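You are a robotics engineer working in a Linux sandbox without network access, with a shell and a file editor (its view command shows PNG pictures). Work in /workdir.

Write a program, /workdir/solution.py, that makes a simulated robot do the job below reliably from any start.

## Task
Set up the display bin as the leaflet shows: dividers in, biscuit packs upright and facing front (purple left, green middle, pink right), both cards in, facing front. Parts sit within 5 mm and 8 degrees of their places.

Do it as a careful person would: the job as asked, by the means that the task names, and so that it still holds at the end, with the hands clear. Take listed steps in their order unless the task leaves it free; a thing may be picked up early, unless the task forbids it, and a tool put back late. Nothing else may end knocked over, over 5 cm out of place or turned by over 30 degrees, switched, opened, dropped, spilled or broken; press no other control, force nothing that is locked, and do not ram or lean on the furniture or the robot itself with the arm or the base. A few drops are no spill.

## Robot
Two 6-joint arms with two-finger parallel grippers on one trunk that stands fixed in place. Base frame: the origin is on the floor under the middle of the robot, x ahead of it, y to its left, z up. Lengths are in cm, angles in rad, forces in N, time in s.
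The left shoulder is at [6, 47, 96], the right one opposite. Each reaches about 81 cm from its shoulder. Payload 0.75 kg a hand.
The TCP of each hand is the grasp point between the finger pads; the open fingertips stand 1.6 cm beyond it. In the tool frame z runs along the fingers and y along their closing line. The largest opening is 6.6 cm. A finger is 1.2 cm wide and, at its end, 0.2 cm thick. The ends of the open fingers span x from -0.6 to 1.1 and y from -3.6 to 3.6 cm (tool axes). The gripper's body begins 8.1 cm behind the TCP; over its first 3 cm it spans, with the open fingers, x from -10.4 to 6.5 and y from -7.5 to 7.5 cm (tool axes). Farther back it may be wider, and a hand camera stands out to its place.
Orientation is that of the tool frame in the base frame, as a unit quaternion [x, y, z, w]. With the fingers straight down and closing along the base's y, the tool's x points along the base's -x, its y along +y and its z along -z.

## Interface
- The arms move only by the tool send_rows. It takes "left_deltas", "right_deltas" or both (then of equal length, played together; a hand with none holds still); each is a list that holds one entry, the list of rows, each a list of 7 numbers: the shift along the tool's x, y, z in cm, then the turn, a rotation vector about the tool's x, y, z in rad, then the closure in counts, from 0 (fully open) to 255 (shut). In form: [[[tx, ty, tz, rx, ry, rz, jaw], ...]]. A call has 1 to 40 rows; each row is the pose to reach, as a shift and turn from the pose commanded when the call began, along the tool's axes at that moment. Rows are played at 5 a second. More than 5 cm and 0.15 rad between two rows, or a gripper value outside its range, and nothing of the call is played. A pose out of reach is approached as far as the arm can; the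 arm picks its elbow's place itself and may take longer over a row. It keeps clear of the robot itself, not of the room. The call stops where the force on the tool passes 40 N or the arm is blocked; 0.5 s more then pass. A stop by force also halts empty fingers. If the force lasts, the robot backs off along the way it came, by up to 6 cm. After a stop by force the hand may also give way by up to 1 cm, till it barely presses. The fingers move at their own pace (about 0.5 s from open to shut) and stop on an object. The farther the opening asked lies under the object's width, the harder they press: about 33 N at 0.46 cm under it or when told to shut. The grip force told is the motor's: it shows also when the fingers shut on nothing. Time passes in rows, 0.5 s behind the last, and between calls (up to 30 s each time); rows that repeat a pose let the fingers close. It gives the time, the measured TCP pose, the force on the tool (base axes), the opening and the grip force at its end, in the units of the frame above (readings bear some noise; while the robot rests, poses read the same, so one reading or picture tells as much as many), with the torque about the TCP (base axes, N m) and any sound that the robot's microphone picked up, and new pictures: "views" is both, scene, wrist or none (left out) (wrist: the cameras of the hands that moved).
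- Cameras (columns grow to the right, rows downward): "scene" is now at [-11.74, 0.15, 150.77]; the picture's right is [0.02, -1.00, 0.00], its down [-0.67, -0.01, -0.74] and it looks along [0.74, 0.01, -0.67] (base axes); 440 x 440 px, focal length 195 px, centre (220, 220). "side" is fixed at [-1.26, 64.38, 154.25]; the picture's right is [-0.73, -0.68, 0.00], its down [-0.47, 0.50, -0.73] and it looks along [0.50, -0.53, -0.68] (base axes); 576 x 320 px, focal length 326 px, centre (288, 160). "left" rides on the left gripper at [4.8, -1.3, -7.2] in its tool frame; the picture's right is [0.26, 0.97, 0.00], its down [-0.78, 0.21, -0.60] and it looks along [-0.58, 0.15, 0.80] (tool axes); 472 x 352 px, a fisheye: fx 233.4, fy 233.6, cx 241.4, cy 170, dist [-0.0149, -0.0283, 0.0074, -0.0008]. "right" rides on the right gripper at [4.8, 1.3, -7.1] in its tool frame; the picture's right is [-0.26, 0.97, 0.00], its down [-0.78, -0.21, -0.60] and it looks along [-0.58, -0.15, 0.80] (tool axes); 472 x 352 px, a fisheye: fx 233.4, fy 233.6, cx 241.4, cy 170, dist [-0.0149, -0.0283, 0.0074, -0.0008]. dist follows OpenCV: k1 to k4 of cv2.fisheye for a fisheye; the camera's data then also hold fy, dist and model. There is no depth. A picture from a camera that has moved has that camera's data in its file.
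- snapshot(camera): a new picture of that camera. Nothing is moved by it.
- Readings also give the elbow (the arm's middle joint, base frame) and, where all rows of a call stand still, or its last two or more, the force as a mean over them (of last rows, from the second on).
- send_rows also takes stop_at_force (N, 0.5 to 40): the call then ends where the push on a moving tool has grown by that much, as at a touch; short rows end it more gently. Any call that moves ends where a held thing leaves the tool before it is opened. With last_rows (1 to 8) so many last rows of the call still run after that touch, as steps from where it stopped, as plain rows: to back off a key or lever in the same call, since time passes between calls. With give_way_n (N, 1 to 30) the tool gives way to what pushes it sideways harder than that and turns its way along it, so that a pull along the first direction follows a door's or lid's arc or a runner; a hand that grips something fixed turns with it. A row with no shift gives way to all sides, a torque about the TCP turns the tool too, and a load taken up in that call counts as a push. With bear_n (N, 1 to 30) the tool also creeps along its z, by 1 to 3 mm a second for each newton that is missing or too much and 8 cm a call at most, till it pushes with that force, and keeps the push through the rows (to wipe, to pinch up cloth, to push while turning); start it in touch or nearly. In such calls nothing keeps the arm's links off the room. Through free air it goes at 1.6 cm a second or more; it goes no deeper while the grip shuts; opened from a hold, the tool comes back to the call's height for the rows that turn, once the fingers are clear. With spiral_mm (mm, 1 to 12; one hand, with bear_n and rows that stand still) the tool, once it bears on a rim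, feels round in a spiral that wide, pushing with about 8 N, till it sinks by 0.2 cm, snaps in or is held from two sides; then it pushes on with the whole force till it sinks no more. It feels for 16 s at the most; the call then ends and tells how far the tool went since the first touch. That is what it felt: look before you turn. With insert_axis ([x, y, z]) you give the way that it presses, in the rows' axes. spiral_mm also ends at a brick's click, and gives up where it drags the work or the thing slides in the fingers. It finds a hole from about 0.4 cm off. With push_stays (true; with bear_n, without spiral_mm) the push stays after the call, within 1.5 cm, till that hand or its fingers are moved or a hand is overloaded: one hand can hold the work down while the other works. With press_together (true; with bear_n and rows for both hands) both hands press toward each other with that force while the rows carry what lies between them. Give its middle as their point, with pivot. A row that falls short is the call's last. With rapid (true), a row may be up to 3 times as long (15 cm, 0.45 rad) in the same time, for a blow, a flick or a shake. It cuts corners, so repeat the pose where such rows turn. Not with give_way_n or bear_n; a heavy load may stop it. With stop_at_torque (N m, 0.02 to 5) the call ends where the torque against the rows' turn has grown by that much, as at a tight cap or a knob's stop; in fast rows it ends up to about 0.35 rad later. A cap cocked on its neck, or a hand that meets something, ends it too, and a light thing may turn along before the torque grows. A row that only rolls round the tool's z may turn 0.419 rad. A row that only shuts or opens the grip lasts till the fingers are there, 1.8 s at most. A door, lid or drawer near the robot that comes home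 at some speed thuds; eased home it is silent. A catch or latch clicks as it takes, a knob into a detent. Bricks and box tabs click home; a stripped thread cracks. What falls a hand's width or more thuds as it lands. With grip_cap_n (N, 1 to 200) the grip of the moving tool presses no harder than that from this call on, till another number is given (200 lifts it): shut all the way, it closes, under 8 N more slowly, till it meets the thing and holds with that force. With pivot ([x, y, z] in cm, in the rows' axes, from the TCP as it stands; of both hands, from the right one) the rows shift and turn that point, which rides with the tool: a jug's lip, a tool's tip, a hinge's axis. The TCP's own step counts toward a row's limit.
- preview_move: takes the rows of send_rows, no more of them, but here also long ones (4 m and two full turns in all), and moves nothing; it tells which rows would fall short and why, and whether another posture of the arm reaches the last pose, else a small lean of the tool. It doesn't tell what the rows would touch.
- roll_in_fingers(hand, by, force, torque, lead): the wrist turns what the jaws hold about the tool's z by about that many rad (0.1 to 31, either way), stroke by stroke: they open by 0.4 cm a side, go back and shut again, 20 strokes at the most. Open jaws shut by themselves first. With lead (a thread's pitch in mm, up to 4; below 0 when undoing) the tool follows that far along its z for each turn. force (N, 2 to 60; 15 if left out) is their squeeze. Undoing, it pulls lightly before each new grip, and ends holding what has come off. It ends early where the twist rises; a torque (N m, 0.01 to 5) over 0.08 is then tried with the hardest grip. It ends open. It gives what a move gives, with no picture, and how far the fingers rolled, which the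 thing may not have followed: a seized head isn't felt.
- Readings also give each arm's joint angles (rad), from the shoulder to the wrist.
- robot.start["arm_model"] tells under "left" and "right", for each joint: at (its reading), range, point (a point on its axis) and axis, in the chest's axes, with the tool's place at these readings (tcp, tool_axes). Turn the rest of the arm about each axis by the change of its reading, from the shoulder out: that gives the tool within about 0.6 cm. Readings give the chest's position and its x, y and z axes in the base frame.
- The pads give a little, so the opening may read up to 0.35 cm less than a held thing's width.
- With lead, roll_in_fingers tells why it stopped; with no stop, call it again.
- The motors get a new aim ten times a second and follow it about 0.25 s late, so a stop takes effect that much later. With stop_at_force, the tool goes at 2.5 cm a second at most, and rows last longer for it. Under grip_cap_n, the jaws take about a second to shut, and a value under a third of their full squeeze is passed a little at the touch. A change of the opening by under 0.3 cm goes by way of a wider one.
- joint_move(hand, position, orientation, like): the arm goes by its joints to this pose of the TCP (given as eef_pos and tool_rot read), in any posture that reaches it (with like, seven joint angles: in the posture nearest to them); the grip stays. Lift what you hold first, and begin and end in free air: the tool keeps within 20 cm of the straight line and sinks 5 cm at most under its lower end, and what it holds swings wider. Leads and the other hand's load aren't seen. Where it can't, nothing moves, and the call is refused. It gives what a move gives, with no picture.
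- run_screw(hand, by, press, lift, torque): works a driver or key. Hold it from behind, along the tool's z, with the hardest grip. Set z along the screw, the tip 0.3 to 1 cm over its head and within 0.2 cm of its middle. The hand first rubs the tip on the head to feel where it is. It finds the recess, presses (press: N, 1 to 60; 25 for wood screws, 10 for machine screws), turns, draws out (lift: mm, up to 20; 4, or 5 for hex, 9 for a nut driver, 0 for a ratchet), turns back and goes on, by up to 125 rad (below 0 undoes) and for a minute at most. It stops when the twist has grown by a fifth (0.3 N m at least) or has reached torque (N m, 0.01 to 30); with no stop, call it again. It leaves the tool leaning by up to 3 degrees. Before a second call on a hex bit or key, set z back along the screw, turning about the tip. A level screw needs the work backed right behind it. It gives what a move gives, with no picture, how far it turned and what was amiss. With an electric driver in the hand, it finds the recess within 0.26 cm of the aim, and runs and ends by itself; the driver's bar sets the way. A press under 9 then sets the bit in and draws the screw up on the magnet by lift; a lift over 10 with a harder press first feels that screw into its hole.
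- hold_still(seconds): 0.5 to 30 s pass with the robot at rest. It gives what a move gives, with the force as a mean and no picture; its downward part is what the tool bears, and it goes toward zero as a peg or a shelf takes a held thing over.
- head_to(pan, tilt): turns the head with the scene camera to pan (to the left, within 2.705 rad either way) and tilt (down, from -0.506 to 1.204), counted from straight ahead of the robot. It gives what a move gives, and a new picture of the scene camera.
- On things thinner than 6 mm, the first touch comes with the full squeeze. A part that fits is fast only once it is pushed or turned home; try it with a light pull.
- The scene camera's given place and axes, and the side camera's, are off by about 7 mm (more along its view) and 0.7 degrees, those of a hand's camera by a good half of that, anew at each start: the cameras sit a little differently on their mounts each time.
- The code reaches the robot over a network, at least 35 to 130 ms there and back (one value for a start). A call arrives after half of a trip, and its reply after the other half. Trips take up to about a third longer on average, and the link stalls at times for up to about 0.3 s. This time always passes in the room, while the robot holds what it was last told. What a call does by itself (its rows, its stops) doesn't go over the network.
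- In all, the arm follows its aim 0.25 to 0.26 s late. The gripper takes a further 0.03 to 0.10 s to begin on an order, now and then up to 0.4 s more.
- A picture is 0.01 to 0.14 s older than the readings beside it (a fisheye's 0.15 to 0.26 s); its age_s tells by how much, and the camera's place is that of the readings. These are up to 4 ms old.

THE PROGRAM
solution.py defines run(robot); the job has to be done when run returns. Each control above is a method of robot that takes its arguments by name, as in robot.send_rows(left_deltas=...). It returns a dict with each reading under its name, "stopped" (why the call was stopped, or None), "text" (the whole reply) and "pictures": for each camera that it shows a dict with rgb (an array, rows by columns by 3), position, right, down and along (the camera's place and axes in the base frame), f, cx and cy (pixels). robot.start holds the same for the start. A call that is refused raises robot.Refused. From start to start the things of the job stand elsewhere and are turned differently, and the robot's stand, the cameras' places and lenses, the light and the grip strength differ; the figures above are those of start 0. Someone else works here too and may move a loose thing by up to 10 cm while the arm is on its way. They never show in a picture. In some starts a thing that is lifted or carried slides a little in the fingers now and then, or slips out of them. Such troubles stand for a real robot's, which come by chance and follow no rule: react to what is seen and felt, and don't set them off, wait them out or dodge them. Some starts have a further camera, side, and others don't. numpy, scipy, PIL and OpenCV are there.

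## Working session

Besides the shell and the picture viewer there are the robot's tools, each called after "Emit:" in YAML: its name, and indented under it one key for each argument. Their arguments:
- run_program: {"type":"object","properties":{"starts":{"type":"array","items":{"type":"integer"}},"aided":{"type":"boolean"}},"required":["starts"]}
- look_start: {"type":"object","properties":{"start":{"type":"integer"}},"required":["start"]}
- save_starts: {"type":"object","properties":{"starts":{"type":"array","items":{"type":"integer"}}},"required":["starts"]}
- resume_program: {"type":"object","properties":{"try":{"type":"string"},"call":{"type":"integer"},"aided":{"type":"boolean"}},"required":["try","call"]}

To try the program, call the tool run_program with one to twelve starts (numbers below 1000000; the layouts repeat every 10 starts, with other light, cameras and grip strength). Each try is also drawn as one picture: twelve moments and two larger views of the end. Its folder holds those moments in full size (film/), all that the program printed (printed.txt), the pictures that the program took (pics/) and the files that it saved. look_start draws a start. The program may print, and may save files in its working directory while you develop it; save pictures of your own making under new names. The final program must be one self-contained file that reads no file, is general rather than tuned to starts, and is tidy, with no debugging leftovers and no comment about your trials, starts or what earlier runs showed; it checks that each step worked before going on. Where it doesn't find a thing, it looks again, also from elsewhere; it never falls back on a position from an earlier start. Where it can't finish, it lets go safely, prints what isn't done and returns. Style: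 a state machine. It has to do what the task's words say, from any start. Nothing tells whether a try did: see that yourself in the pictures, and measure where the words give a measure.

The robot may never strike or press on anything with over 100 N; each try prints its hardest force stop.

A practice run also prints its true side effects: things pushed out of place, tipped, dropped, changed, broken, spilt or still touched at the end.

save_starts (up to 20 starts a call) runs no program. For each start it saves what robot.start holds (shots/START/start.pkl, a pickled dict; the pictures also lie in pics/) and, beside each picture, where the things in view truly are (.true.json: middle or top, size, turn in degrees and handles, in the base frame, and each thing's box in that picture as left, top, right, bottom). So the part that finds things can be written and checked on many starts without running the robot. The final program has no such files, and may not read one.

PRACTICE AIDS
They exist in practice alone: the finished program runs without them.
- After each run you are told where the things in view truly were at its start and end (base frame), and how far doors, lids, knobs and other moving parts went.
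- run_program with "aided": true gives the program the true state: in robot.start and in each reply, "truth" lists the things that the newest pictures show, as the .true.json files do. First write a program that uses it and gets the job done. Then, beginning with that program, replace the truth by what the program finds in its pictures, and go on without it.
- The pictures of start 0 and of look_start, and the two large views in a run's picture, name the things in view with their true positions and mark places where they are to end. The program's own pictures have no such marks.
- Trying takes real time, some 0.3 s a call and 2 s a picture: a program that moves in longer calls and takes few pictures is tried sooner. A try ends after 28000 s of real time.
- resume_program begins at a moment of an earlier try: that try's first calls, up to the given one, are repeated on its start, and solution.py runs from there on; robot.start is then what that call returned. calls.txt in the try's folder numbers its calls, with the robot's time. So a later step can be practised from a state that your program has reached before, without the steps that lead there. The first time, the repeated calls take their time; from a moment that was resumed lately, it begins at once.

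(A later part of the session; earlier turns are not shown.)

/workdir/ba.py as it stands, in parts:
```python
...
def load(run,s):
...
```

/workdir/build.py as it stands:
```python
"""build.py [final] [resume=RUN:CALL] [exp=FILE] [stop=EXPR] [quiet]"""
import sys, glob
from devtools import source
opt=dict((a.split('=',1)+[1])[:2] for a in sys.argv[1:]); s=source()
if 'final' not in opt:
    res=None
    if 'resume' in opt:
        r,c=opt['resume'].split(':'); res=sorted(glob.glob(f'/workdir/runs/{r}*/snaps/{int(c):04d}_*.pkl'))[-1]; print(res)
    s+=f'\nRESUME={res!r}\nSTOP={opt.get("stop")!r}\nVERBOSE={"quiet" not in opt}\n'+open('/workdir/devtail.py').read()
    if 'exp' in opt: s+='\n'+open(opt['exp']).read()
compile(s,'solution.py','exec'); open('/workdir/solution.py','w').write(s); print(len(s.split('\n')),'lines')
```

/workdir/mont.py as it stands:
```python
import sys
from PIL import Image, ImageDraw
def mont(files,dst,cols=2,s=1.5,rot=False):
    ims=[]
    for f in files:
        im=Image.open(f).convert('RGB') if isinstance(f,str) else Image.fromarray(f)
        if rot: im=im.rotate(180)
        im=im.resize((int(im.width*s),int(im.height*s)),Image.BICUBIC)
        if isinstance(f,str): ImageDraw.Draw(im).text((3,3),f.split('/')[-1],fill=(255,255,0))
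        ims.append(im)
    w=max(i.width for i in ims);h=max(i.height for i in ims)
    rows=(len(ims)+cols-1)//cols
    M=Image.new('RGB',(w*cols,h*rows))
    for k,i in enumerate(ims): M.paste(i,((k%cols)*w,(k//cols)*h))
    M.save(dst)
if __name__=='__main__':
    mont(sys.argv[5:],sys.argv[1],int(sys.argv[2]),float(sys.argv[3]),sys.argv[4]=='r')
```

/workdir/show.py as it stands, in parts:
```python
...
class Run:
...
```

```bash
cd /workdir; cat src/g_work.py
```

```text
# ---------------------------------------------------------------- grips and pushes

TIP = np.array([0.3, 0, 1.62])
FINE_FINGERS = fingers(0.0, finger_skin(0.1))
PACK_SQUEEZE, PLATE_SQUEEZE = 8.0, 25.0
PLATE_OPENING = 2.0
# The pose of a pack as it passes from one hand to the other.
MEETING = shift(29, 0, 90) @ turn("y", 30) @ UPRIGHT
# Where the middle of the bin is within reach of both arms.
WORKING_X = 42.7


def side_grip(sign, tilt, offset):
    """The tool in the frame of a lying pack that it grips by the top and bottom edges, at its left or right end."""
    depth = (0.75 - 0.45 * abs(np.sin(np.radians(tilt)))) / np.cos(np.radians(tilt))
    return turn("z", 90 - 90 * sign) @ shift(-offset) @ turn("y", 180 - tilt) @ shift(-TIP[0], 0, depth - TIP[2])


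def top_grip(sign, tilt, along, height):
    """The tool in the frame of an upright part that it pinches from above, leaning to the part's left or right."""
    c, s = np.cos(np.radians(tilt)), np.sin(np.radians(tilt))
    x, z = np.array([-sign * c, -s, 0]), np.array([sign * s, -c, 0])
    return frame(np.stack([x, np.cross(z, x), z], 1), [-sign * along, height, 0]) @ shift(*-TIP)


def passing_grips(arm):
    """Grips on a lying pack that leave its top edge free for the other hand."""
    return [side_grip(arm.sign, tilt, 2.0) for tilt in (20, 12, 28)]


def taking_grip(arm):
    return top_grip(arm.sign, 33, 0.3, 1.0)


SHIFTING_GRIPS = [side_grip(sign, tilt, offset) for tilt, offset in ((10, 0.5), (0, 0), (20, 1.5), (30, 2), (40, 2.3))
                  for sign in (1, -1)]


def plate_grips(kind):
    length, height, _ = PLATES[kind][0]
    return [top_grip(sign, tilt, along, height - 1.8) for tilt in (15, 22, 29, 35)
            for along in (0, 0.2 * length, 0.4 * length) for sign in (1, -1)]


def leeway(arm, pose, opening, clutter):
    """How many cm there are to spare, in reach and in room, when the hand comes down to a pose."""
    return min(arm.reserve(pose), arm.reserve(raised(pose, 7)), clutter.clearance(carry(pose, HAND_SKIN)) - 0.5,
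               2 * clutter.clearance(carry(pose, fingers(opening))) + 0.4)


def box_faces(half, top, corner):
    """The upright faces of a box: the middle of the top edge, the way inward and the half length to push on."""
    return [(np.array([-x * half[0], -y * half[1], top]), np.array([x, y, 0]), abs(y * half[0] + x * half[1]) - corner)
            for x, y in ((1, 0), (-1, 0), (0, 1), (0, -1))]


def pusher(arm, point, inward, depth):
    """The pose at which the shut fingers reach below a point on a top edge and touch there, or None."""
    x, y, _ = point - arm.shoulder
    for tilt in range(12, 56):
        lean = turn("z", np.degrees(np.arctan2(y, x))) @ turn("y", 180 - tilt)
        tips = carry(lean, FINE_FINGERS)
        top = tips[:, 2].min() + min(depth, 1.7 * np.tan(np.radians(78 - tilt)))
        low = tips[tips[:, 2] < top]
        lead = low[low @ inward > (low @ inward).max() - 0.05].mean(0)
        pose = shift(*(point - [lead[0], lead[1], top])) @ lean
        if arm.reserve(pose) > 0:
            return pose
    return None


def strokes(pose, faces, radius):
    """The pushes on a thing's faces, each as the point pushed, the way inward and the poses that the thing passes.

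    The thing turns by the push's lever over the square of the radius at which it rests on the table.
    """
    for (middle, inward, half), part, angle, cm in itertools.product(faces, np.linspace(-1, 1, 7), (-20, 0, 20), (1.5, 3, 6)):
        point, way = middle + part * half * np.cross([0, 0, 1], inward), carry(turn("z", angle), inward)
        count = int(cm / 0.7)
        half_turn = turn("z", np.degrees(np.cross(point, way)[2] / radius ** 2) * cm / count / 2)
        step = half_turn @ shift(*way * cm / count) @ half_turn
        yield point, inward, list(itertools.accumulate([step] * count, np.matmul, initial=pose))


def plan_push(arm, pose, faces, radius, depth, cost, clutter):
    """The hand's path for the push that lowers the cost of a thing's pose most, and the poses of the thing."""
    options = [(cost(poses[-1]) + 0.03 * len(poses), point, inward, poses) for point, inward, poses in strokes(pose, faces, radius)]
    now = cost(pose)
    for after, point, inward, poses in sorted(options, key=lambda option: option[0]):
        if after > now - 0.1:
            break
        path = []
        for at in [pose @ shift(*-0.5 * inward), *poses]:
            hand = pusher(arm, carry(at, point), at[:3, :3] @ inward, depth)
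            if hand is None or clutter.clearance(carry(hand, np.r_[HAND_SKIN, fingers(0)])) < 0:
                break
            path.append(hand)
        else:
            return path, poses
    raise Trouble("no push helps")


# ---------------------------------------------------------------- the hands' work


class Work:
    """What the hands do. Every step is checked, and raises Trouble where it did not work."""

    def __init__(self, room):
        self.room = room

    def hold(self, arm, thing):
        thing.grasp, arm.held = inv(arm.pose) @ thing.pose, thing

    def check_hold(self, arm, width):
        if abs(arm.width - width) > (0.5 if width > 1 else 0.2):
            raise Trouble(f"the {arm.side} fingers stand at {arm.width:.2f} cm, not at {width:.2f}")

    def lower(self, arm, pose, step=0.8):
        arm.line(pose, step)
        if arm.pose[2, 3] > pose[2, 3] + 0.5:
            raise Trouble(f"the {arm.side} hand met something on its way down")

    def measure_grasp(self, arm, view, sigma):
        """Finds how the held thing lies in the hand. Returns how far its corners were from where they were thought."""
        thing = arm.held
        thing.pose = arm.pose @ thing.grasp
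        fit = self.room.refit(thing, [view], sigma, (14, 9, 6, 4, 3))
        if fit.score < 0.55 or fit.hits < 12:
            raise Trouble(f"the {thing.kind} part does not show in the {arm.side} hand")
        moved = np.linalg.norm(carry(fit.pose, thing.skin) - carry(thing.pose, thing.skin), axis=1).max()
        thing.pose = fit.pose
        self.hold(arm, thing)
        return moved

    # ------------------------------------------------------------ packs

    def pick_pack(self, arm, pack, grip):
        room = self.room
        arm.opening = WIDEST
        planned = pack.pose
        room.go(arm, raised(pack.pose @ grip, 6))
        if pack not in room.observe(room.look(arm)):
            room.forget(pack)
            raise Trouble("a pack is not where it was")
        if apart(planned, pack.pose)[0] > 1.0 or apart(planned, pack.pose)[1] > 10:
            raise Trouble("a pack has moved")
        goal = pack.pose @ grip
        room.calibration.release(pack)
        arm.line(raised(goal, 2.4))
        arm.settle(raised(goal, 2.4), 0.15)
        self.lower(arm, goal)
        arm.grip(0, PACK_SQUEEZE)
        self.check_hold(arm, 2 * PACK[1])
        room.forget(pack)
        self.hold(arm, pack)
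        arm.line(raised(goal, 6))
        self.check_hold(arm, 2 * PACK[1])

    def free_spot(self, arm, pack, keep_clear):
        """A pose on the table for the held pack, from which it is easily picked again."""
        room = self.room
        clutter, options = room.clutter(), []
        for x, y, degrees in grid(np.arange(25, 58, 2), np.arange(2, 52, 2) * arm.sign, np.arange(-180, 180, 30)):
            spot = flat(x, y, room.table + pack.rest, degrees)
            if min(arm.reserve(spot @ inv(pack.grasp)), arm.reserve(spot @ passing_grips(arm)[0])) > 2.0:
                rim = carry(spot, grid([-3.8, 0, 3.8], [-4, -2, 0, 2, 4], [0]))
                room_left = min(clutter.clearance(rim), keep_clear.clearance(rim) + 1.5)
                if room_left > 0.8:
                    options.append((0.03 * apart(spot, pack.pose)[0] - min(room_left, 2.5), spot))
        for _, spot in sorted(options, key=lambda option: option[0]):
            if min(leeway(arm, spot @ grip, WIDEST, clutter) for grip in (inv(pack.grasp), passing_grips(arm)[0])) > 0.5:
                return spot
        raise Trouble("there is no free spot on the table")

    def put_down(self, arm, spot):
        room, pack = self.room, arm.held
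        room.go(arm, raised(spot @ inv(pack.grasp), 5))
        self.check_hold(arm, 2 * PACK[1])
        goal = spot @ inv(pack.grasp)
        arm.line(raised(goal, 0.15), 0.8)
        arm.grip(WIDEST)
        arm.held, pack.pose, pack.credit = None, spot, 1
        room.packs.append(pack)
        arm.line(raised(goal, 6))
        room.observe(room.look(arm))

    def hand_over(self, giver, taker):
        room, pack = self.room, giver.held
        room.go(giver, MEETING @ inv(pack.grasp))
        self.check_hold(giver, 2 * PACK[1])
        self.measure_grasp(giver, room.look(giver), spread(0.5, 5))
        goal = pack.pose @ taking_grip(taker)
        taker.opening = 3.8
        room.go(taker, goal @ shift(z=-6))
        taker.line(goal, 1.0)
        taker.grip(0, PACK_SQUEEZE)
        self.check_hold(taker, 2 * PACK[2])
        self.hold(taker, pack)
        giver.held = None
        giver.grip(WIDEST)
        giver.line(giver.pose @ shift(z=-5))
        self.measure_grasp(taker, room.look(giver), spread(0.5, 5))

    def push(self, arm, path):
        """Comes down beside a thing with shut fingers, pushes it along the path and rises again."""
        arm.opening = 0.0
        self.room.go(arm, raised(path[0], 5))
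        arm.line(raised(path[0], 2))
        self.lower(arm, path[0], 0.6)
        joints = [arm.joints_for(pose, 0.06) for pose in path[1:]]
        if any(q is None for q in joints) or not arm.follow(joints):
            raise Trouble("the push was cut short")
        arm.line(raised(path[-2], 5))

    # ------------------------------------------------------------ plates

    def pick_plate(self, arm, index, grip):
        room = self.room
        plate = room.stock[index]
        goal = plate.pose @ grip
        arm.opening = PLATE_OPENING
        room.go(arm, raised(goal, 7))
        arm.line(raised(goal, 2.6))
        arm.settle(raised(goal, 2.6), 0.15)
        room.look(arm)
        self.lower(arm, goal)
        arm.grip(0, PLATE_SQUEEZE)
        self.check_hold(arm, 0.25)
        del room.stock[index]
        plate.pose = arm.pose @ inv(grip)
        self.hold(arm, plate)
        arm.line(raised(goal, 2.2), 0.5)
        arm.line(raised(goal, 9))
        self.check_hold(arm, 0.25)

    # ------------------------------------------------------------ the bin

    def insert(self, arm, place):
        """Sets the held thing into its place, while the other hand's camera watches."""
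        room, thing, watcher = self.room, arm.held, self.room.other(arm)
        width, (length, height, _) = arm.width, BOXES[thing.kind][1]
        in_plane = spread([0.8, 0.8, 0.12], [0.7, 0.7, 8])

        def goal(cm):
            return raised(room.bin.pose @ place.seat @ inv(thing.grasp), cm)

        hover = place.entry + 0.6
        room.go(arm, goal(max(hover + 2, 9 - place.seat[2, 3] + height)))
        arm.line(goal(hover))
        self.check_hold(arm, width)
        target = raised(room.bin.pose @ place.seat, hover / 2)[:3, 3]
        view = room.look_at(watcher, target, (-0.8, 0.4 * watcher.sign, 0.7), 21)
        for _ in range(4):
            room.observe(view)
            self.measure_grasp(arm, view, in_plane)
            foot = carry(thing.grasp, [[-length, -height, 0], [length, -height, 0]])
            if arm.miss(goal(hover), foot) < 0.2:
                break
            arm.line(goal(hover))
            arm.settle(goal(hover), 0.1, foot)
            view = room.look(watcher)
        else:
            raise Trouble(f"the {place.name} does not come to rest over its place")
        self.lower(arm, goal(place.entry - 1.0), 0.5)
        self.lower(arm, goal(0.3 if thing.kind in FLAVOURS else 0), 0.6)
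        view = room.look(watcher)
        room.observe(view)
        self.measure_grasp(arm, view, in_plane)
        arm.grip(arm.width + 0.6)
        arm.held, room.placed[place] = None, thing
        room.follow_bin()
        arm.line(raised(arm.pose, 6), 1.0)
        view = room.look(watcher)
        room.observe(view)
        fit = room.refit(thing, [view], spread(0.3, 4), (8, 5, 3))
        print("placed", place.name, "%.2f/%d" % (fit.score, fit.count), (to_six(inv(thing.pose) @ fit.pose) * [10, 10, 10, 57, 57, 57]).round(1))

    def look_at_bin(self, arm):
        room = self.room
        for toward in ((-0.6, 0.4, 1), (-0.2, 0.8, 1), (-1, 0.6, 0.8)):
            view = room.look_at(arm, carry(room.bin.pose, [-3, 3 * arm.sign, 2]), np.multiply(toward, [1, arm.sign, 1]), 22)
            if room.bin in room.observe(view):
                return
        raise Trouble("the bin does not show")

    def pull_bin(self, goal):
        """Draws the empty bin nearer by one of its ribs."""
        room = self.room
        arm = room.nearer(room.bin.pose)
        grip = shift(-1.5 * PITCH) @ UPRIGHT @ top_grip(arm.sign, 30, 0, 1.6)
        arm.opening = PLATE_OPENING
        room.go(arm, raised(room.bin.pose @ grip, 7))
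        if room.bin not in room.observe(room.look(arm)):
            raise Trouble("the bin is not where it was")
        arm.line(raised(room.bin.pose @ grip, 2.5))
        self.lower(arm, room.bin.pose @ grip)
        arm.grip(0, 20)
        self.check_hold(arm, 1.1)
        room.calibration.release(room.bin)
        arm.haul(goal @ grip)
        room.bin.pose = shift(*(arm.pose - room.bin.pose @ grip)[:2, 3]) @ room.bin.pose
        arm.line(arm.pose)
        arm.grip(PLATE_OPENING)
        arm.line(raised(arm.pose, 7))
        self.look_at_bin(arm)

    def push_bin(self, home):
        """Pushes the bin back with the tips of the open fingers at the foot of its front."""
        room = self.room
        arm = room.nearer(home)
        watcher = room.other(arm)
        touch = shift(-10.7, 0, 0.8) @ turn("y", 180 - 30) @ shift(0.15, 0, -TIP[2])
        self.look_at_bin(watcher)
        arm.opening = WIDEST
        room.go(arm, raised(room.bin.pose @ shift(-1.5) @ touch, 6))
        self.lower(arm, room.bin.pose @ shift(-1.0) @ touch)
        arm.line(room.bin.pose @ touch, 0.4)
        for short in (2.0, 0.6, 0.0, 0.0):
            if (inv(room.bin.pose) @ home)[0, 3] > short + 0.15:
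                move = home @ shift(-short) @ inv(room.bin.pose)
                room.calibration.release(room.bin)
                arm.haul(move @ arm.pose)
                room.bin.pose = move @ room.bin.pose
                room.follow_bin()
                self.look_at_bin(watcher)
        arm.line(shift(-2) @ arm.pose)
        arm.line(raised(arm.pose, 7))

    def look_at_rack(self):
        room = self.room
        arm = room.nearer(room.rack.pose)
        for toward, distance, cm in (((-1, -0.2, 0.9), 24, 5), ((-0.7, 0.3, 1), 32, 12), ((-0.7, -0.3, 1), 32, 12)):
            view = room.look_at(arm, carry(room.rack.pose, [0, 0, 3]), toward, distance)
            room.observe(view)
            if room.sight_rack([view], cm):
                return
        raise Trouble("the rack does not show")
```

```bash
cd /workdir; cat src/h_job.py; cat devtail.py; cat exp_d.py; cat show.py; cat ed.py
```

```text
# ---------------------------------------------------------------- the job


def lane(pose, low, high, margin):
    """An upright box around the given corners of a thing's frame."""
    return Solids.box([low[0] - margin, low[1] - margin, -5], [high[0] + margin, high[1] + margin, 20]).at(pose)


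class Job:
    """The state machine. Each state is a method that returns the name of the next state."""

    def __init__(self, robot):
        self.room = Room(robot)
        self.work = Work(self.room)
        self.state, self.troubles = "calibrate", 0
        self.bin_home = self.rack_home = self.pack = None

    def step(self):
        try:
            self.state = getattr(self, self.state)()
        except (Trouble, self.room.robot.Refused) as trouble:
            print(f"{self.state}: {trouble}")
            self.troubles += 1
            self.state = "recover" if self.troubles < 40 else None

    @property
    def place(self):
        return next((place for place in PLACES if place not in self.room.placed), None)

    @property
    def bin_goal(self):
        return flat(WORKING_X, self.room.bin.pose[1, 3], self.room.table, heading(self.room.bin.pose))

    def lanes(self):
        """Where no pack is to be put down."""
        room = self.room
        solids = lane(self.bin_goal, [-10.7, -13.3], [30, 13.3], 3.5) + lane(shift(29), [-6, -6], [6, 6], 3)
        if len(room.stock) == len(STOCK):
            solids = solids + lane(shift(y=room.rack.pose[1, 3]), [50, -9], [90, 9], 3)
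        return solids

    def in_the_way(self, solids):
        packs = [pack for pack in self.room.packs if solids.clearance(carry(pack.pose, pack.skin)) < 0]
        return min(packs, key=lambda pack: pack.pose[0, 3], default=None)

    def ease(self, arm, pose, grips, clutter):
        """The grip that leaves most to spare, the earlier ones being preferred, and how much that is."""
        spare = [min(leeway(arm, pose @ grip, WIDEST, clutter), 1.0) - 0.02 * i for i, grip in enumerate(grips)]
        return max(spare), grips[np.argmax(spare)]

    def plate_choices(self, arm, index):
        """The grips on a plate in the rack that also serve at its place in the bin."""
        kind = STOCK[index]
        places = [place for place in PLACES if place.kind == kind]
        place = places[STOCK[:index].count(kind)] if kind != self.place.kind else self.place
        seat = self.bin_goal @ place.seat
        return [grip for grip in plate_grips(kind) if min(arm.reserve(raised(seat @ grip, cm)) for cm in (0, 9)) > 0.7]

    # ------------------------------------------------------------ states

    def calibrate(self):
        room = self.room
        for arm in room.arms:
            room.park(arm)
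        for arm in room.arms:
            views = []
            room.travel(arm, posture(arm, SURVEY[0]))
            for opening in (1.2, 3.0, 4.8, WIDEST):
                arm.grip(opening)
                views.append(room.look(arm))
            if not calibrate_mount(arm, views):
                raise Trouble(f"the {arm.side} camera does not show the fingers")
        return "survey"

    def survey(self):
        room = self.room
        for arm in room.arms:
            views = []
            for joints in SURVEY:
                room.travel(arm, posture(arm, joints))
                views.append(room.look(arm))
                room.observe(views[-1])
            if room.bin:
                for x, y, toward in ((-3, 3, (-0.7, 0.2, 1)), (0, 6, (0.1, 0.8, 1)), (0, 0, (-0.4, 0.4, 1))):
                    room.observe(room.look_at(arm, carry(room.bin.pose, [x, y * arm.sign, 2]), np.multiply(toward, [1, arm.sign, 1]), 22))
            for view in views:
                view.refresh()
            showing = [view for view in views if spot_rack(view, room.table)]
            if showing and not room.rack and room.sight_rack(showing[:3], 5):
                self.work.look_at_rack()
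            room.park(arm)
        return "choose"

    def choose(self):
        room, place = self.room, self.place
        if not room.bin or not room.rack:
            return "survey"
        if place is None:
            return "return_bin" if self.bin_home is not None else "return_rack" if self.rack_home is not None else "finish"
        if not room.placed and room.bin.pose[0, 3] > WORKING_X + 0.8:
            self.pack = self.in_the_way(lane(self.bin_goal, [-10.7, -13.3], [0, 13.3], 2.0))
            return "shift_pack" if self.pack else "pull_bin"
        return "take_pack" if place.kind in FLAVOURS else "take_plate"

    def pull_bin(self):
        if self.bin_home is None:
            self.bin_home = self.room.bin.pose
        self.work.pull_bin(self.bin_goal)
        return "choose"

    def rack_cost(self, arm):
        """Gives, for a pose of the rack, by how much its plates are out of reach."""
        choices = {index: self.plate_choices(arm, index) for index in self.room.stock}
        return lambda pose: max(1.0 - min(1.0, max(arm.reserve(pose @ groove(index) @ grip) for grip in grips))
                                for index, grips in choices.items())

    def take_plate(self):
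        room = self.room
        arm = room.nearer(room.rack.pose)
        self.work.look_at_rack()
        if self.rack_cost(arm)(room.rack.pose) > 0.6:
            return "pull_rack"
        index = min(index for index, plate in room.stock.items() if plate.kind == self.place.kind)
        plate = room.stock[index]
        grips = [grip for grip in self.plate_choices(arm, index) if arm.reserve(plate.pose @ grip) > 0.2]
        if not grips:
            return "pull_rack"
        self.work.pick_plate(arm, index, grips[0])
        return "insert"

    def pull_rack(self):
        room = self.room
        arm, start, reach = room.nearer(room.rack.pose), room.rack.pose, self.rack_cost(room.nearer(room.rack.pose))
        if self.rack_home is None:
            self.rack_home = start
        plate = max(room.stock.values(), key=lambda plate: plate.kind == "divider")
        length, height, thickness = PLATES[plate.kind][0]
        back = (carry(inv(start) @ plate.pose, [0, height, -thickness]), np.array([-1, 0, 0]), 0.6 * length)
        fixed = room.clutter([room.rack, *room.stock.values(), *room.packs])

        def cost(pose):
            rim = carry(pose, grid([-6, -2, 2, 6], [-9, 9], [1]))
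            return (reach(pose) + 0.04 * abs(wrap(heading(pose) - heading(self.rack_home)))
                    + 0.15 * abs(pose[1, 3] - self.rack_home[1, 3]) + max(0, 1.5 - fixed.clearance(rim)))

        path, poses = plan_push(arm, start, [back], 8.0, 1.8, cost, fixed)
        self.pack = self.in_the_way(sum((lane(pose, [-6.1, -6], [6.1, 6], 1.5) + lane(pose, [-2, -9], [5, 9], 1)
                                         for pose in poses[2:]), Solids()))
        if self.pack:
            return "shift_pack"
        self.work.push(arm, path)
        room.rack.pose = poses[-2]
        for index, plate in room.stock.items():
            plate.pose = room.rack.pose @ groove(index)
        return "choose"

    def take_pack(self):
        room, place = self.room, self.place
        options = []
        for pack in room.packs:
            if pack.kind == place.kind:
                giver = room.nearer(pack.pose)
                taker = room.other(giver)
                seat = room.bin.pose @ place.seat @ taking_grip(taker)
                reach = min(taker.reserve(seat), taker.reserve(raised(seat, 9)))
                spare, grip = self.ease(giver, pack.pose, passing_grips(giver), room.clutter([pack]))
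                options.append((min(reach, 0.3), reach, spare, pack, grip))
        if not options:
            return "survey"
        _, reach, spare, self.pack, grip = max(options, key=lambda option: option[:3])
        if reach < 0:
            raise Trouble("no hand reaches the place")
        if spare < 0:
            return "shift_pack"
        self.work.pick_pack(room.nearer(self.pack.pose), self.pack, grip)
        return "hand_over"

    def shift_pack(self):
        room, pack = self.room, self.pack
        arm = room.nearer(pack.pose)
        spare, grip = self.ease(arm, pack.pose, SHIFTING_GRIPS, room.clutter([pack]))
        if spare < -0.1:
            return "push_pack"
        self.work.pick_pack(arm, pack, grip)
        self.work.put_down(arm, self.work.free_spot(arm, pack, self.lanes()))
        return "choose"

    def push_pack(self):
        room, pack = self.room, self.pack
        arm, clutter = room.nearer(pack.pose), room.clutter([pack])
        grips = passing_grips(arm) + SHIFTING_GRIPS

        def cost(pose):
            return -self.ease(arm, pose, grips, clutter)[0] + 2 * max(0, -clutter.clearance(carry(pose, pack.skin)))

        path, poses = plan_push(arm, pack.pose, box_faces(PACK, PACK[2], 1.2), 3.4, 1.4, cost, clutter)
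        room.calibration.release(pack)
        self.work.push(arm, path)
        print("expect", poses[-1][:2, 3], heading(poses[-1]), "from", pack.pose[:2, 3], heading(pack.pose))
        pack.pose, pack.credit = poses[-1], 1
        room.observe(room.look_at(arm, pack.pose[:3, 3], (-0.7, 0.1 * arm.sign, 1), 20))
        print("found", [(p.pose[:2, 3], heading(p.pose)) for p in room.packs if p.kind == pack.kind and apart(p.pose, pack.pose)[0] < 8])
        return "choose"

    def hand_over(self):
        giver = next(arm for arm in self.room.arms if arm.held)
        self.work.hand_over(giver, self.room.other(giver))
        return "insert"

    def insert(self):
        arm = next(arm for arm in self.room.arms if arm.held)
        self.work.insert(arm, self.place)
        for arm in (arm, self.room.other(arm)):
            self.room.park(arm)
        return "choose"

    def return_bin(self):
        self.work.push_bin(self.bin_home)
        self.bin_home = None
        return "choose"

    def return_rack(self):
        room, home = self.room, self.rack_home
        self.work.look_at_rack()

        def cost(pose):
            return apart(pose, home)[0] + 0.15 * apart(pose, home)[1]

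        if cost(room.rack.pose) < 2.0:
            self.rack_home = None
            return "choose"
        arm = room.nearer(room.rack.pose)
        path, poses = plan_push(arm, room.rack.pose, box_faces(RACK, RACK[2], 1.2), 8.0, 1.0, cost, room.clutter([room.rack]))
        self.work.push(arm, path)
        room.rack.pose = poses[-2]
        return "choose"

    def recover(self):
        return None

    def finish(self):
        for arm in self.room.arms:
            self.room.park(arm)
        return None


def run(robot):
    job = Job(robot)
    while job.state:
        job.step()


# ================================================================ development wrapper
import io, os, pickle, sys, time, traceback, types
np.set_printoptions(precision=2, suppress=True, linewidth=190)
LOG = {"calls": [], "views": [], "fits": [], "notes": [], "base": 0, "parent": None}


class Recorder:
    def __init__(self, robot):
        self._r, self.start, self.Refused, self.count, self.time = robot, robot.start, robot.Refused, 0, 0

    def __getattr__(self, name):
        def call(**kw):
            self.count += 1
            try:
                reply = getattr(self._r, name)(**kw)
            except self.Refused as e:
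                print("REFUSED", self.count, name, e)
                raise
            self.last = reply
            self.time = reply.get("time", self.time)
            LOG["calls"].append((self.count, name, kw, {k: v for k, v in reply.items() if k != "pictures"}))
            extra = [l for l in reply.get("text", "").split("\n") if any(w in l for w in ("sound", "reach", "heard", "thud", "click"))]
            if reply.get("stopped") or extra:
                print("  [call %d]" % self.count, reply.get("stopped"), extra)
            return reply
        return call


class _P(pickle.Pickler):
    def persistent_id(self, o):
        if isinstance(o, Recorder): return "robot"
        if isinstance(o, type) and globals().get(o.__name__) is o and o.__module__ == Job.__module__: return o.__name__
        if isinstance(o, View): return "none"
        if isinstance(o, Place): return PLACES.index(o)


def _load(path, robot):
    class U(pickle.Unpickler):
        def persistent_load(self, p): return robot if p == "robot" else None if p == "none" else PLACES[p] if isinstance(p, int) else globals()[p]
    return U(open(path, "rb")).load()


def snap(job):
    os.makedirs("snaps", exist_ok=True)
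    R = job.room.robot
    with open("snaps/%04d_%s.pkl" % (R.count, job.state), "wb") as f: _P(f).dump((R.count, job))


_vi, _fi = View.__init__, Fit.__init__


def _view(self, arm, picture):
    _vi(self, arm, picture)
    self.number = arm.robot.count if isinstance(arm.robot, Recorder) else -1
    LOG["views"].append(dict(n=self.number, side=arm.side, q=arm.q, width=arm.width, mount=arm.mount, error=arm.error, pose=self.pose,
                             sum=int(np.asarray(picture["rgb"], np.int64).sum()), pic={k: v for k, v in picture.items() if k != "rgb"}))


def _fit(self, shape, views, guess, sigma, reaches=(8, 5, 3, 2.5), screens=None, own=False):
    _fi(self, shape, views, guess, sigma, reaches, screens, own)
    name = next((k for k, v in SHAPES.items() if v is shape), "group")
    for v in views:
        if not own:
            uv = v.pixels(carry(self.pose, self.sight(shape, v, 2, screens, own)[0])).astype(np.float16) if self.score > 0.3 else None
            LOG["fits"].append(dict(n=getattr(v, "number", -1), kind=name, guess=guess, pose=self.pose, camera=v.pose, score=self.score,
                                    count=self.count, hits=self.hits, sigma=self.sigma, uv=uv))


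def report(job):
    room = job.room
    print("table %.2f" % room.table, "offsets", [np.degrees(a.error[:6] * ERROR_SIZES[:6]).round(1) for a in room.arms])
    for t in (room.bin, room.rack):
        if t: print(t.kind, t.pose[:2, 3], "%.1f" % heading(t.pose))
    print(len(room.packs), "packs:", "; ".join("%s %.1f %.1f %.0f c%d" % (p.kind[:2], *p.pose[:2, 3], heading(p.pose), p.credit) for p in room.packs))


def run(robot):
    View.__init__, Fit.__init__ = _view, _fit
    R = Recorder(robot)
    t0 = time.time()
    job = None
    try:
        if RESUME:
            R.count, job = _load(RESUME, R)
            LOG["base"], LOG["parent"] = R.count, RESUME
        else:
            LOG["start"] = {k: v for k, v in robot.start.items() if k != "pictures"}
            job = Job(R)
        if "experiment" in globals():
            experiment(job)
        else:
            while job.state and not (STOP and eval(STOP)):
                snap(job)
                if VERBOSE: print("==", R.count, job.state, "t=%.0f" % R.time)
                job.step()
    except Exception:
        traceback.print_exc(file=sys.stdout)
    if job:
        snap(job)
        if VERBOSE: report(job)
    print("calls", R.count, "pictures", len(LOG["views"]), "robot time", R.time, "real %.0f" % (time.time() - t0), "cpu %.0f" % time.process_time())
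    pickle.dump(LOG, open("log.pkl", "wb"))
PLACES[:] = PLACES[:2] + PLACES[-2:]
"""show.py RUN out cols scale n1 n2 ... (call numbers of snapshots, ranges a-b allowed) [raw] [crop=x0,y0,x1,y1]"""
from devtools import *
from PIL import Image
from mont import mont
class Run:
    def __init__(s,name):
        s.dir=sorted(glob.glob(f'/workdir/runs/{name}*'))[0]; s.log=pickle.load(open(s.dir+'/log.pkl','rb')); s.files=None
        s.views={v['n']:v for v in s.log['views']}; s.calls={c[0]:c for c in s.log['calls']}
    def rgb(s,n):
        v=s.views[n]; F=sorted(glob.glob(f"{s.dir}/pics/*_{v['side']}.png"),key=lambda f:int(os.path.basename(f).split('_')[0]))
        mine=[w['n'] for w in s.log['views'] if w['side']==v['side']]; k=mine.index(n)-len(mine)
        for f in ([F[k]] if -k<=len(F) else [])+F:
            a=np.asarray(Image.open(f).convert('RGB'))
            if int(a.astype(np.int64).sum())==v['sum']: return a
    def view(s,n,g,arm=None):
        v=s.views[n]
        if arm is None:
            class F: start=pickle.load(open('/workdir/shots/0/start.pkl','rb'))
            arm=g['Arm'](F,v['side']); arm.mount,arm.error=v['mount'],v['error']
        arm.q,arm.width=v['q'],v['width']; V=g['View'](arm,dict(v['pic'],rgb=s.rgb(n))); V.number=n; return V
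    def job(s,call,g,robot=None):
        f=sorted(glob.glob(f'{s.dir}/snaps/{call:04d}_*.pkl'))[-1] if call>=0 else sorted(glob.glob(f'{s.dir}/snaps/*.pkl'))[-1]
        class U(pickle.Unpickler):
            def persistent_load(u,p): return robot if p=='robot' else None if p=='none' else g['PLACES'][p] if isinstance(p,int) else g[p]
        return U(open(f,'rb')).load()[1]
    def painted(s,n,sc,raw=False,crop=None):
        im=cv2.resize((255*(s.rgb(n)/255.)**.8).astype(np.uint8),None,fx=sc,fy=sc,interpolation=cv2.INTER_CUBIC); best={}
        for f in s.log['fits']:
            if f['n']==n and f['uv'] is not None:
                key=(f['kind'],) if f['kind'] in('bin','group') else (f['kind'],*np.round(f['pose'][:3,3]/3))
                if key not in best or f['hits']>=best[key]['hits']: best[key]=f
        if not raw:
            for f in best.values():
                for a in f['uv'].astype(float): cv2.circle(im,tuple(((a+.5)*sc*16-8).astype(int)),13,(0,255,255) if f['score']>.7 else (255,0,0),-1,cv2.LINE_AA,4)
        im=np.ascontiguousarray(im[::-1,::-1])
        if crop: im=np.ascontiguousarray(im[int(crop[1]*sc):int(crop[3]*sc),int(crop[0]*sc):int(crop[2]*sc)])
        cv2.putText(im,'%d%s '%(n,s.views[n]['side'][0])+' '.join('%s%.2f/%d'%(f['kind'][:2],f['score'],f['count']) for f in best.values()),(3,14),0,.45,(255,255,0),1,cv2.LINE_AA)
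        return im
if __name__=='__main__':
    r=Run(sys.argv[1]); N=[]; crop=None
    for a in sys.argv[5:]:
        if a.startswith('crop='): crop=[int(x) for x in a[5:].split(',')]
        elif a!='raw': lo,hi=(a.split('-')*2)[:2]; N+=[n for n in r.views if int(lo)<=n<=int(hi)]
    print(N); mont([r.painted(n,float(sys.argv[4]),'raw' in sys.argv,crop) for n in N],f'/workdir/v/{sys.argv[2]}.png',int(sys.argv[3]),1)
def sub(f,a,b,n=1):
    f='/workdir/src/'+f if '/' not in f else f
    s=open(f).read(); assert a in s,(f,a); open(f,'w').write(s.replace(a,b,n))
```

```bash
cd /workdir; python build.py exp=exp_d.py; ls runs | tail -5; ls runs/018_start2/snaps
```

```text
1953 lines
015_start0
016_start0
017_start0
018_start0
018_start2
0000_calibrate.pkl
0032_survey.pkl
0105_choose.pkl
0105_pull_bin.pkl
0125_choose.pkl
0125_take_plate.pkl
0128_pull_rack.pkl
0133_choose.pkl
0133_take_plate.pkl
0142_None.pkl
0142_recover.pkl
```

```bash
cd /workdir; python build.py exp=exp_d.py resume=018_start2:133; ls runs/018_start2/ runs/018_start2/snaps; head -5 runs/018_start2/calls.txt; sed -n 128,136p runs/018_start2/calls.txt | cut -c1-150
```

```text
/workdir/runs/018_start2/snaps/0133_take_plate.pkl
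1953 lines
runs/018_start2/:
calls.txt
film
film.png
log.pkl
pics
printed.txt
snaps
solution.py

runs/018_start2/snaps:
0000_calibrate.pkl
0032_survey.pkl
0105_choose.pkl
0105_pull_bin.pkl
0125_choose.pkl
0125_take_plate.pkl
0128_pull_rack.pkl
0133_choose.pkl
0133_take_plate.pkl
0142_None.pkl
0142_recover.pkl
1 0.8 s joint_move
2 4.2 s send_rows
3 4.9 s joint_move
4 8.3 s send_rows
5 13.3 s send_rows
128 194.2 s snapshot
129 200.2 s send_rows
130 201.2 s send_rows
131 202.6 s send_rows
132 204.9 s send_rows
133 206.3 s send_rows
134 209.2 s send_rows
135 210.2 s hold_still
136 210.3 s snapshot
```

Emit:
resume_program:
  try: "018_start2"
  call: 133

```text
start 2: the program ran to its end; ended at 4729 s after 2737 calls; force stops 0; side effects: none; picture: runs/019_start2/film.png
truly, at the start (base frame, cm): bin divider middle [74.1, -34.7, 77.6], turned -62.0 degrees; bin divider middle [76.8, -33.3, 77.6], turned -62.0 degrees; price ticket middle [71.3, -36.2, 77.0], turned -62.0 degrees; header card middle [79.5, -31.9, 78.2], turned -62.0 degrees; blueberry biscuit pack middle [55.3, -44.6, 75.0], turned -111.0 degrees; blueberry biscuit pack middle [37.5, 21.7, 75.0], turned -108.0 degrees; blueberry biscuit pack middle [70.6, 33.8, 75.0], turned -66.0 degrees; blueberry biscuit pack middle [44.4, -31.9, 75.0], turned -126.0 degrees; blueberry biscuit pack middle [54.1, 21.6, 75.0], turned -116.0 degrees; matcha biscuit pack middle [54.1, -32.3, 75.0], turned -86.0 degrees; matcha biscuit pack middle [53.1, 32.3, 75.0], turned -8.0 degrees; matcha biscuit pack middle [45.4, -47.0, 75.0], turned -69.0 degrees; matcha biscuit pack middle [53.4, 48.6, 75.0], turned -85.0 degrees; matcha biscuit pack middle [62.5, 49.3, 75.0], turned -83.0 degrees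; strawberry biscuit pack middle [43.9, 31.8, 75.0], turned -84.0 degrees; strawberry biscuit pack middle [45.7, -20.1, 75.0], turned -98.0 degrees
truly, at the end (base frame, cm): bin divider middle [68.3, -36.1, 77.6], turned -87.0 degrees; bin divider middle [71.3, -36.0, 77.6], turned -87.0 degrees; price ticket middle [65.5, -36.3, 77.0], turned -87.0 degrees; header card middle [74.2, -35.8, 78.2], turned -87.0 degrees; blueberry biscuit pack middle [55.3, -43.2, 75.0], turned -150.0 degrees; blueberry biscuit pack middle [37.5, 21.7, 75.0], turned -108.0 degrees; blueberry biscuit pack middle [70.6, 33.8, 75.0], turned -66.0 degrees; blueberry biscuit pack middle [44.4, -31.9, 75.0], turned -126.0 degrees; blueberry biscuit pack middle [54.1, 21.6, 75.0], turned -116.0 degrees; matcha biscuit pack middle [57.0, -31.3, 75.0], turned -179.0 degrees; matcha biscuit pack middle [53.1, 32.3, 75.0], turned -8.0 degrees; matcha biscuit pack middle [45.4, -47.0, 75.0], turned -69.0 degrees; matcha biscuit pack middle [53.4, 48.6, 75.0], turned -85.0 degrees; matcha biscuit pack middle [62.5, 49.3, 75.0], turned -83.0 degrees; strawberry biscuit pack middle [43.9, 31.8, 75.0], turned -84.0 degrees; strawberry biscuit pack middle [45.7, -20.1, 75.0], turned -98.0 degrees
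se t=4069
== 2453 take_plate t=4069
== 2457 pull_rack t=4078
== 2457 shift_pack t=4078
== 2476 choose t=4105
== 2476 take_plate t=4105
== 2480 pull_rack t=4114
== 2480 shift_pack t=4114
== 2499 choose t=4141
== 2499 take_plate t=4141
== 2503 pull_rack t=4150
== 2503 shift_pack t=4150
== 2522 choose t=4176
== 2522 take_plate t=4176
== 2526 pull_rack t=4186
== 2526 shift_pack t=4186
== 2545 choose t=4212
== 2545 take_plate t=4212
== 2549 pull_rack t=4222
== 2549 shift_pack t=4222
== 2568 choose t=4248
== 2568 take_plate t=4248
== 2572 pull_rack t=4258
== 2572 shift_pack t=4258
== 2591 choose t=4284
== 2591 take_plate t=4284
== 2595 pull_rack t=4293
== 2595 shift_pack t=4293
== 2611 choose t=4318
== 2611 take_plate t=4318
== 2615 pull_rack t=4327
== 2615 shift_pack t=4327
== 2634 choose t=4353
== 2634 take_plate t=4353
== 2638 pull_rack t=4363
== 2638 shift_pack t=4363
== 2657 choose t=4389
== 2657 take_plate t=4389
== 2661 pull_rack t=4399
== 2661 shift_pack t=4399
== 2680 choose t=4425
== 2680 take_plate t=4425
== 2684 pull_rack t=4434
== 2684 shift_pack t=4434
== 2703 choose t=4461
== 2703 take_plate t=4461
== 2707 pull_rack t=4470
== 2707 shift_pack t=4470
== 2726 choose t=4496
== 2726 take_plate t=4496
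== 2730 pull_rack t=4506
== 2730 shift_pack t=4506
== 2749 choose t=4532
== 2749 take_plate t=4532
== 2753 pull_rack t=4541
== 2753 shift_pack t=4541
== 2768 choose t=4565
== 2768 take_plate t=4565
== 2772 pull_rack t=4574
== 2772 shift_pack t=4574
== 2790 choose t=4599
== 2790 take_plate t=4599
== 2794 pull_rack t=4609
== 2794 shift_pack t=4609
== 2813 choose t=4635
== 2813 take_plate t=4635
== 2817 pull_rack t=4644
== 2817 shift_pack t=4644
== 2832 choose t=4668
== 2832 take_plate t=4668
== 2836 pull_rack t=4677
== 2836 shift_pack t=4677
== 2855 choose t=4704
== 2855 take_plate t=4704
== 2859 pull_rack t=4713
== 2859 shift_pack t=4713
shift_pack: the right hand met something on its way down
== 2870 recover t=4729
table 74.03 offsets [array([-0.2, -0. ,  0.1, -1.5, -2.1, -2. ]), array([-0.6,  0.1, -0.7,  0.1,  1.9, -3.3])]
bin [42.72 -0.29] 2.5
rack [ 69.58 -36.66] 2.1
15 packs: gr 54.0 47.9 -86 c2; gr 63.1 48.5 -84 c2; pu 54.4 21.0 -117 c2; pu 71.0 33.0 -66 c2; pi 64.6 21.9 -87 c2; pu 37.8 21.2 -108 c2; gr 53.5 31.7 -8 c2; pi 42.0 48.4 -88 c2; pi 44.3 31.3 -84 c2; pi 45.5 -20.5 -99 c2; pu 44.1 -32.2 -127 c2; pi 54.3 -19.7 -87 c2; gr 44.8 -47.4 -70 c2; gr 56.8 -31.7 180 c2; pu 55.0 -43.6 -151 c2
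calls 2870 pictures 401 robot time 4729.2 real 2585 cpu 384
```

```bash
cd /workdir; head -30 runs/019_start2/printed.txt; du -sh runs; df -h /workdir | tail -1
```

```text
== 133 take_plate t=0
== 136 pull_rack t=211
== 136 shift_pack t=211
== 152 choose t=243
== 152 take_plate t=243
== 156 pull_rack t=252
== 156 shift_pack t=252
== 170 choose t=275
== 170 take_plate t=275
== 174 pull_rack t=284
== 174 shift_pack t=284
== 191 choose t=310
== 191 take_plate t=310
== 195 pull_rack t=319
== 195 shift_pack t=319
== 210 choose t=343
== 210 take_plate t=343
== 214 pull_rack t=352
== 214 shift_pack t=352
== 228 choose t=374
== 228 take_plate t=374
== 232 pull_rack t=383
== 232 shift_pack t=383
== 251 choose t=410
== 251 take_plate t=410
== 255 pull_rack t=419
== 255 shift_pack t=419
== 269 choose t=441
== 269 take_plate t=441
== 273 pull_rack t=450
509M	runs
/dev/vda        252G  2.4G   79G   3% /
```

View /workdir/runs/019_start2/film.png

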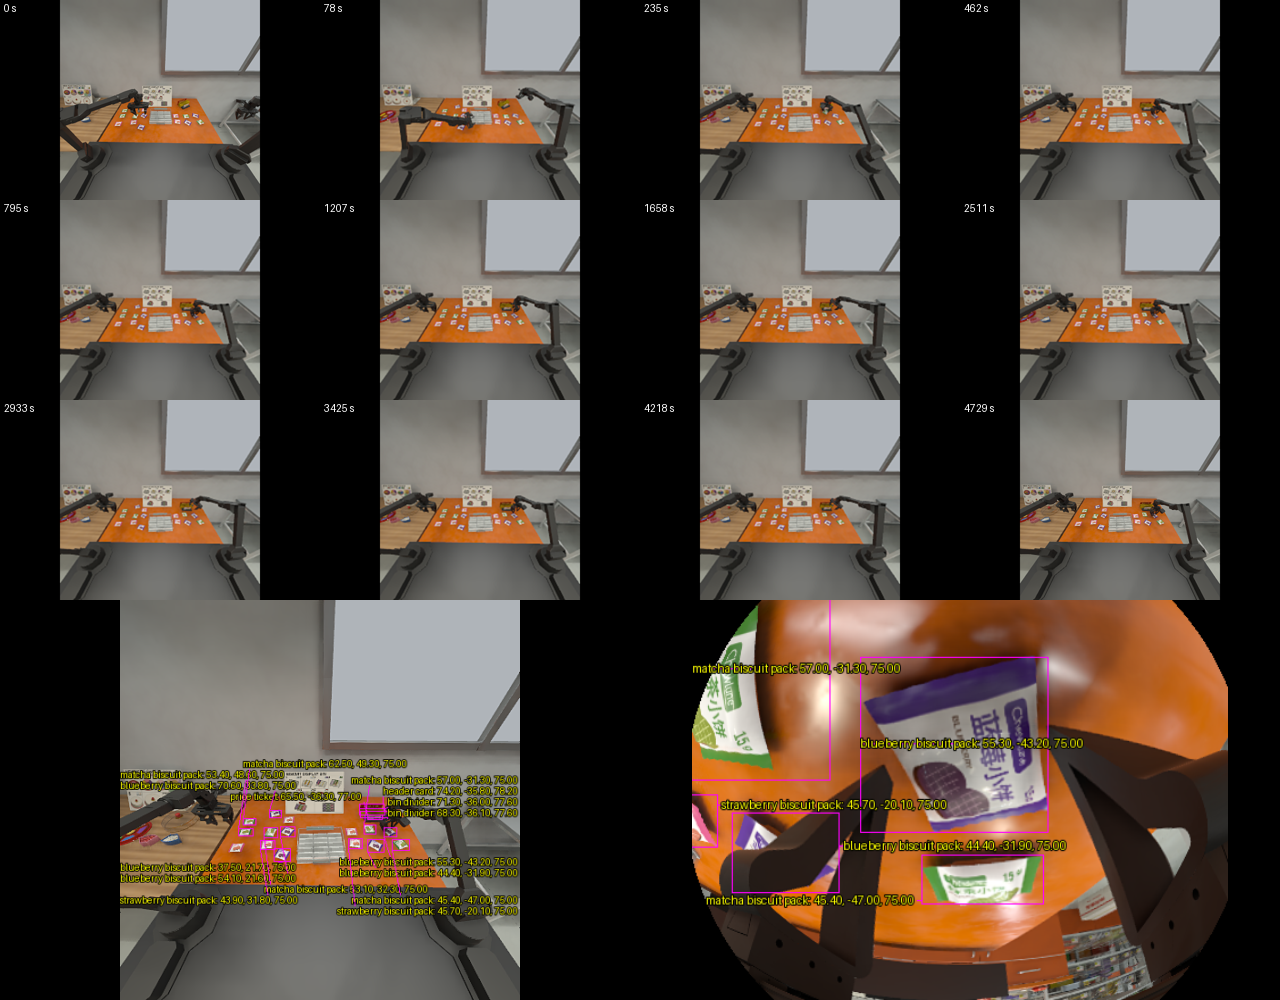

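```bash
cd /workdir; cat > t13.py <<'EOF'
from show import *
r=Run('019_start2'); g=load() if 'load' in globals() else None
C=r.log['calls']
for c in C[-8:]:
    n,name,kw,rep=c
    print(n,name,{k:(len(v[0]) if k.endswith('deltas') else v) for k,v in kw.items()},rep.get('right_eef_pos'),rep.get('right_wrist_force'),rep.get('right_width'))
W=[c[3]['right_width'] for c in C if 'grip_cap_n' in c[2]]
print(len(W),np.percentile(W,[0,5,50,95,100]))
print(set(l for c in C for l in c[3].get('text','').split('\n') if not any(k in l for k in ('left_','right_','time','chest','head pan'))))
EOF
python t13.py; cat devtools.py; cat fake.py
```

```text
2863 snapshot {'camera': 'right'} None None None
2864 send_rows {'right_deltas': 3} [55.55, -42.76, 78.81] [0.1, 0.6, 1.9] 6.54
2865 send_rows {'right_deltas': 1} [55.48, -42.77, 78.63] [-0.5, -0.2, 1.0] 6.54
2866 send_rows {'right_deltas': 1} [55.46, -42.81, 78.55] [-2.6, 0.6, 1.7] 6.54
2867 send_rows {'right_deltas': 1} [55.46, -42.81, 78.54] [-2.6, 0.8, 0.8] 6.54
2868 send_rows {'right_deltas': 1} [55.46, -42.82, 78.53] [-2.1, 0.5, 0.5] 6.54
2869 send_rows {'right_deltas': 1} [55.46, -42.82, 78.5] [-4.9, -0.5, 0.3] 6.54
2870 send_rows {'right_deltas': 4} [55.55, -42.81, 76.49] [0.7, 1.5, 2.2] 6.54
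133 [5.76 5.76 5.76 5.76 5.76]
{"right joints allow a turn about the tool's z of: [2.967, -2.967]", "right joints allow a turn about the tool's z of: [3.142, -2.967]", "right joints allow a turn about the tool's z of: [1.047, -5.061]", "right joints allow a turn about the tool's z of: [1.222, -4.887]", "right joints allow a turn about the tool's z of: [1.222, -4.712]", 'taken', "right joints allow a turn about the tool's z of: [1.047, -4.887]", "right joints allow a turn about the tool's z of: [5.061, -1.047]", "right joints allow a turn about the tool's z of: [4.014, -2.094]", "right joints allow a turn about the tool's z of: [5.76, -0.175]", "right joints allow a turn about the tool's z of: [0.873, -5.236]", "right joints allow a turn about the tool's z of: [2.094, -3.84]", "right joints allow a turn about the tool's z of: [0.175, -5.76]", "right joints allow a turn about the tool's z of: [3.316, -2.793]", "right joints allow a turn about the tool's z of: [1.396, -4.538]"}
"""development helpers: loading the sources, recording, snapshots, drawing"""
import glob, pickle, os, sys, json, types, numpy as np, cv2
np.set_printoptions(precision=2,suppress=True,linewidth=170)
NS={}
def source(): return ''.join(open(f).read() for f in sorted(glob.glob('/workdir/src/*.py')))
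def load_src(g):
    for f in sorted(glob.glob('/workdir/src/*.py')): exec(compile(open(f).read(),f,'exec'),g)
    NS['g']=g
def truth(s):
    seen={}
    for c in ['scene','side','left','right']:
        try: d=json.load(open(f'/workdir/shots/{s%10}/pics/000_{c}.true.json'))
        except Exception: continue
        for t in d['things']: seen[(t['name'],tuple(t['centre']))]=t
    return list(seen.values())
def paint(view,items,s=1.5,gam=.8):
    """items: (shape, pose[, colour])"""
    g=NS['g']; im=cv2.resize((255*(np.clip(view.rgb-6,0,255)/255.)**gam).astype(np.uint8),None,fx=s,fy=s,interpolation=cv2.INTER_CUBIC)
    for it in items:
        e=it[0](g['carry'](g['inv'](it[1]),view.pose[:3,3]),view).at(it[1])
        if not len(e.points): continue
        uv=view.pixels(e.points); fr=g['sample'](view.free,uv)>.99
        for a,f in zip(uv,fr):
            if f: cv2.circle(im,tuple(((a+.5)*s*16-8).astype(int)),14,it[2] if len(it)>2 else (0,255,255),-1,cv2.LINE_AA,4)
    return im
"""dry run of solution.py against a kinematic stand-in (no pictures)"""
import pickle, numpy as np, sys, os
from scipy.spatial.transform import Rotation as Rot
class Fake:
    class Refused(Exception): pass
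    def __init__(s,n=0):
        s.start=pickle.load(open(f'/workdir/shots/{n}/start.pkl','rb')); s.s={k:v for k,v in s.start.items() if k!='pictures'}; s.s['stopped']=None; s.s['text']=''
    def joint_move(s,hand,position,orientation): s.s[hand+'_eef_pos']=position; s.s[hand+'_tool_rot']=orientation; return dict(s.s)
    def send_rows(s,**k):
        for h in('left','right'):
            if h+'_deltas' in k:
                rows=np.array(k[h+'_deltas'][0]); r=rows[-1]; R=Rot.from_quat(s.s[h+'_tool_rot']); s.s['time']+=.2*len(rows)+.5
                assert np.linalg.norm(np.diff(np.r_[[np.zeros(7)],rows][:,:3],axis=0),axis=1).max()<5
                s.s[h+'_eef_pos']=np.array(s.s[h+'_eef_pos'])+R.apply(r[:3]); s.s[h+'_tool_rot']=(R*Rot.from_rotvec(r[3:6])).as_quat(); s.s[h+'_width']=6.6*(1-r[6]/255) or 2.
        return dict(s.s)
    def hold_still(s,seconds): return dict(s.s)
    def snapshot(s,camera): return {'pictures':{camera:s.start['pictures'][camera]},'text':''}
if __name__=='__main__':
    os.makedirs('/tmp/fk',exist_ok=True); os.chdir('/tmp/fk'); g={'__name__':'solution'}; exec(compile(open('/workdir/solution.py').read(),'/workdir/solution.py','exec'),g)
    g['calibrate_mount']=lambda *a:True
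    f=Fake()
    if g['RESUME']:
        for a in g['_load'](g['RESUME'],None)[1].room.arms: f.joint_move(a.side,a.aim[:3,3],Rot.from_matrix(a.aim[:3,:3]).as_quat())
    g['Arm'].command=lambda s,q,w:s.read_pose(q)
    g['run'](f)
```

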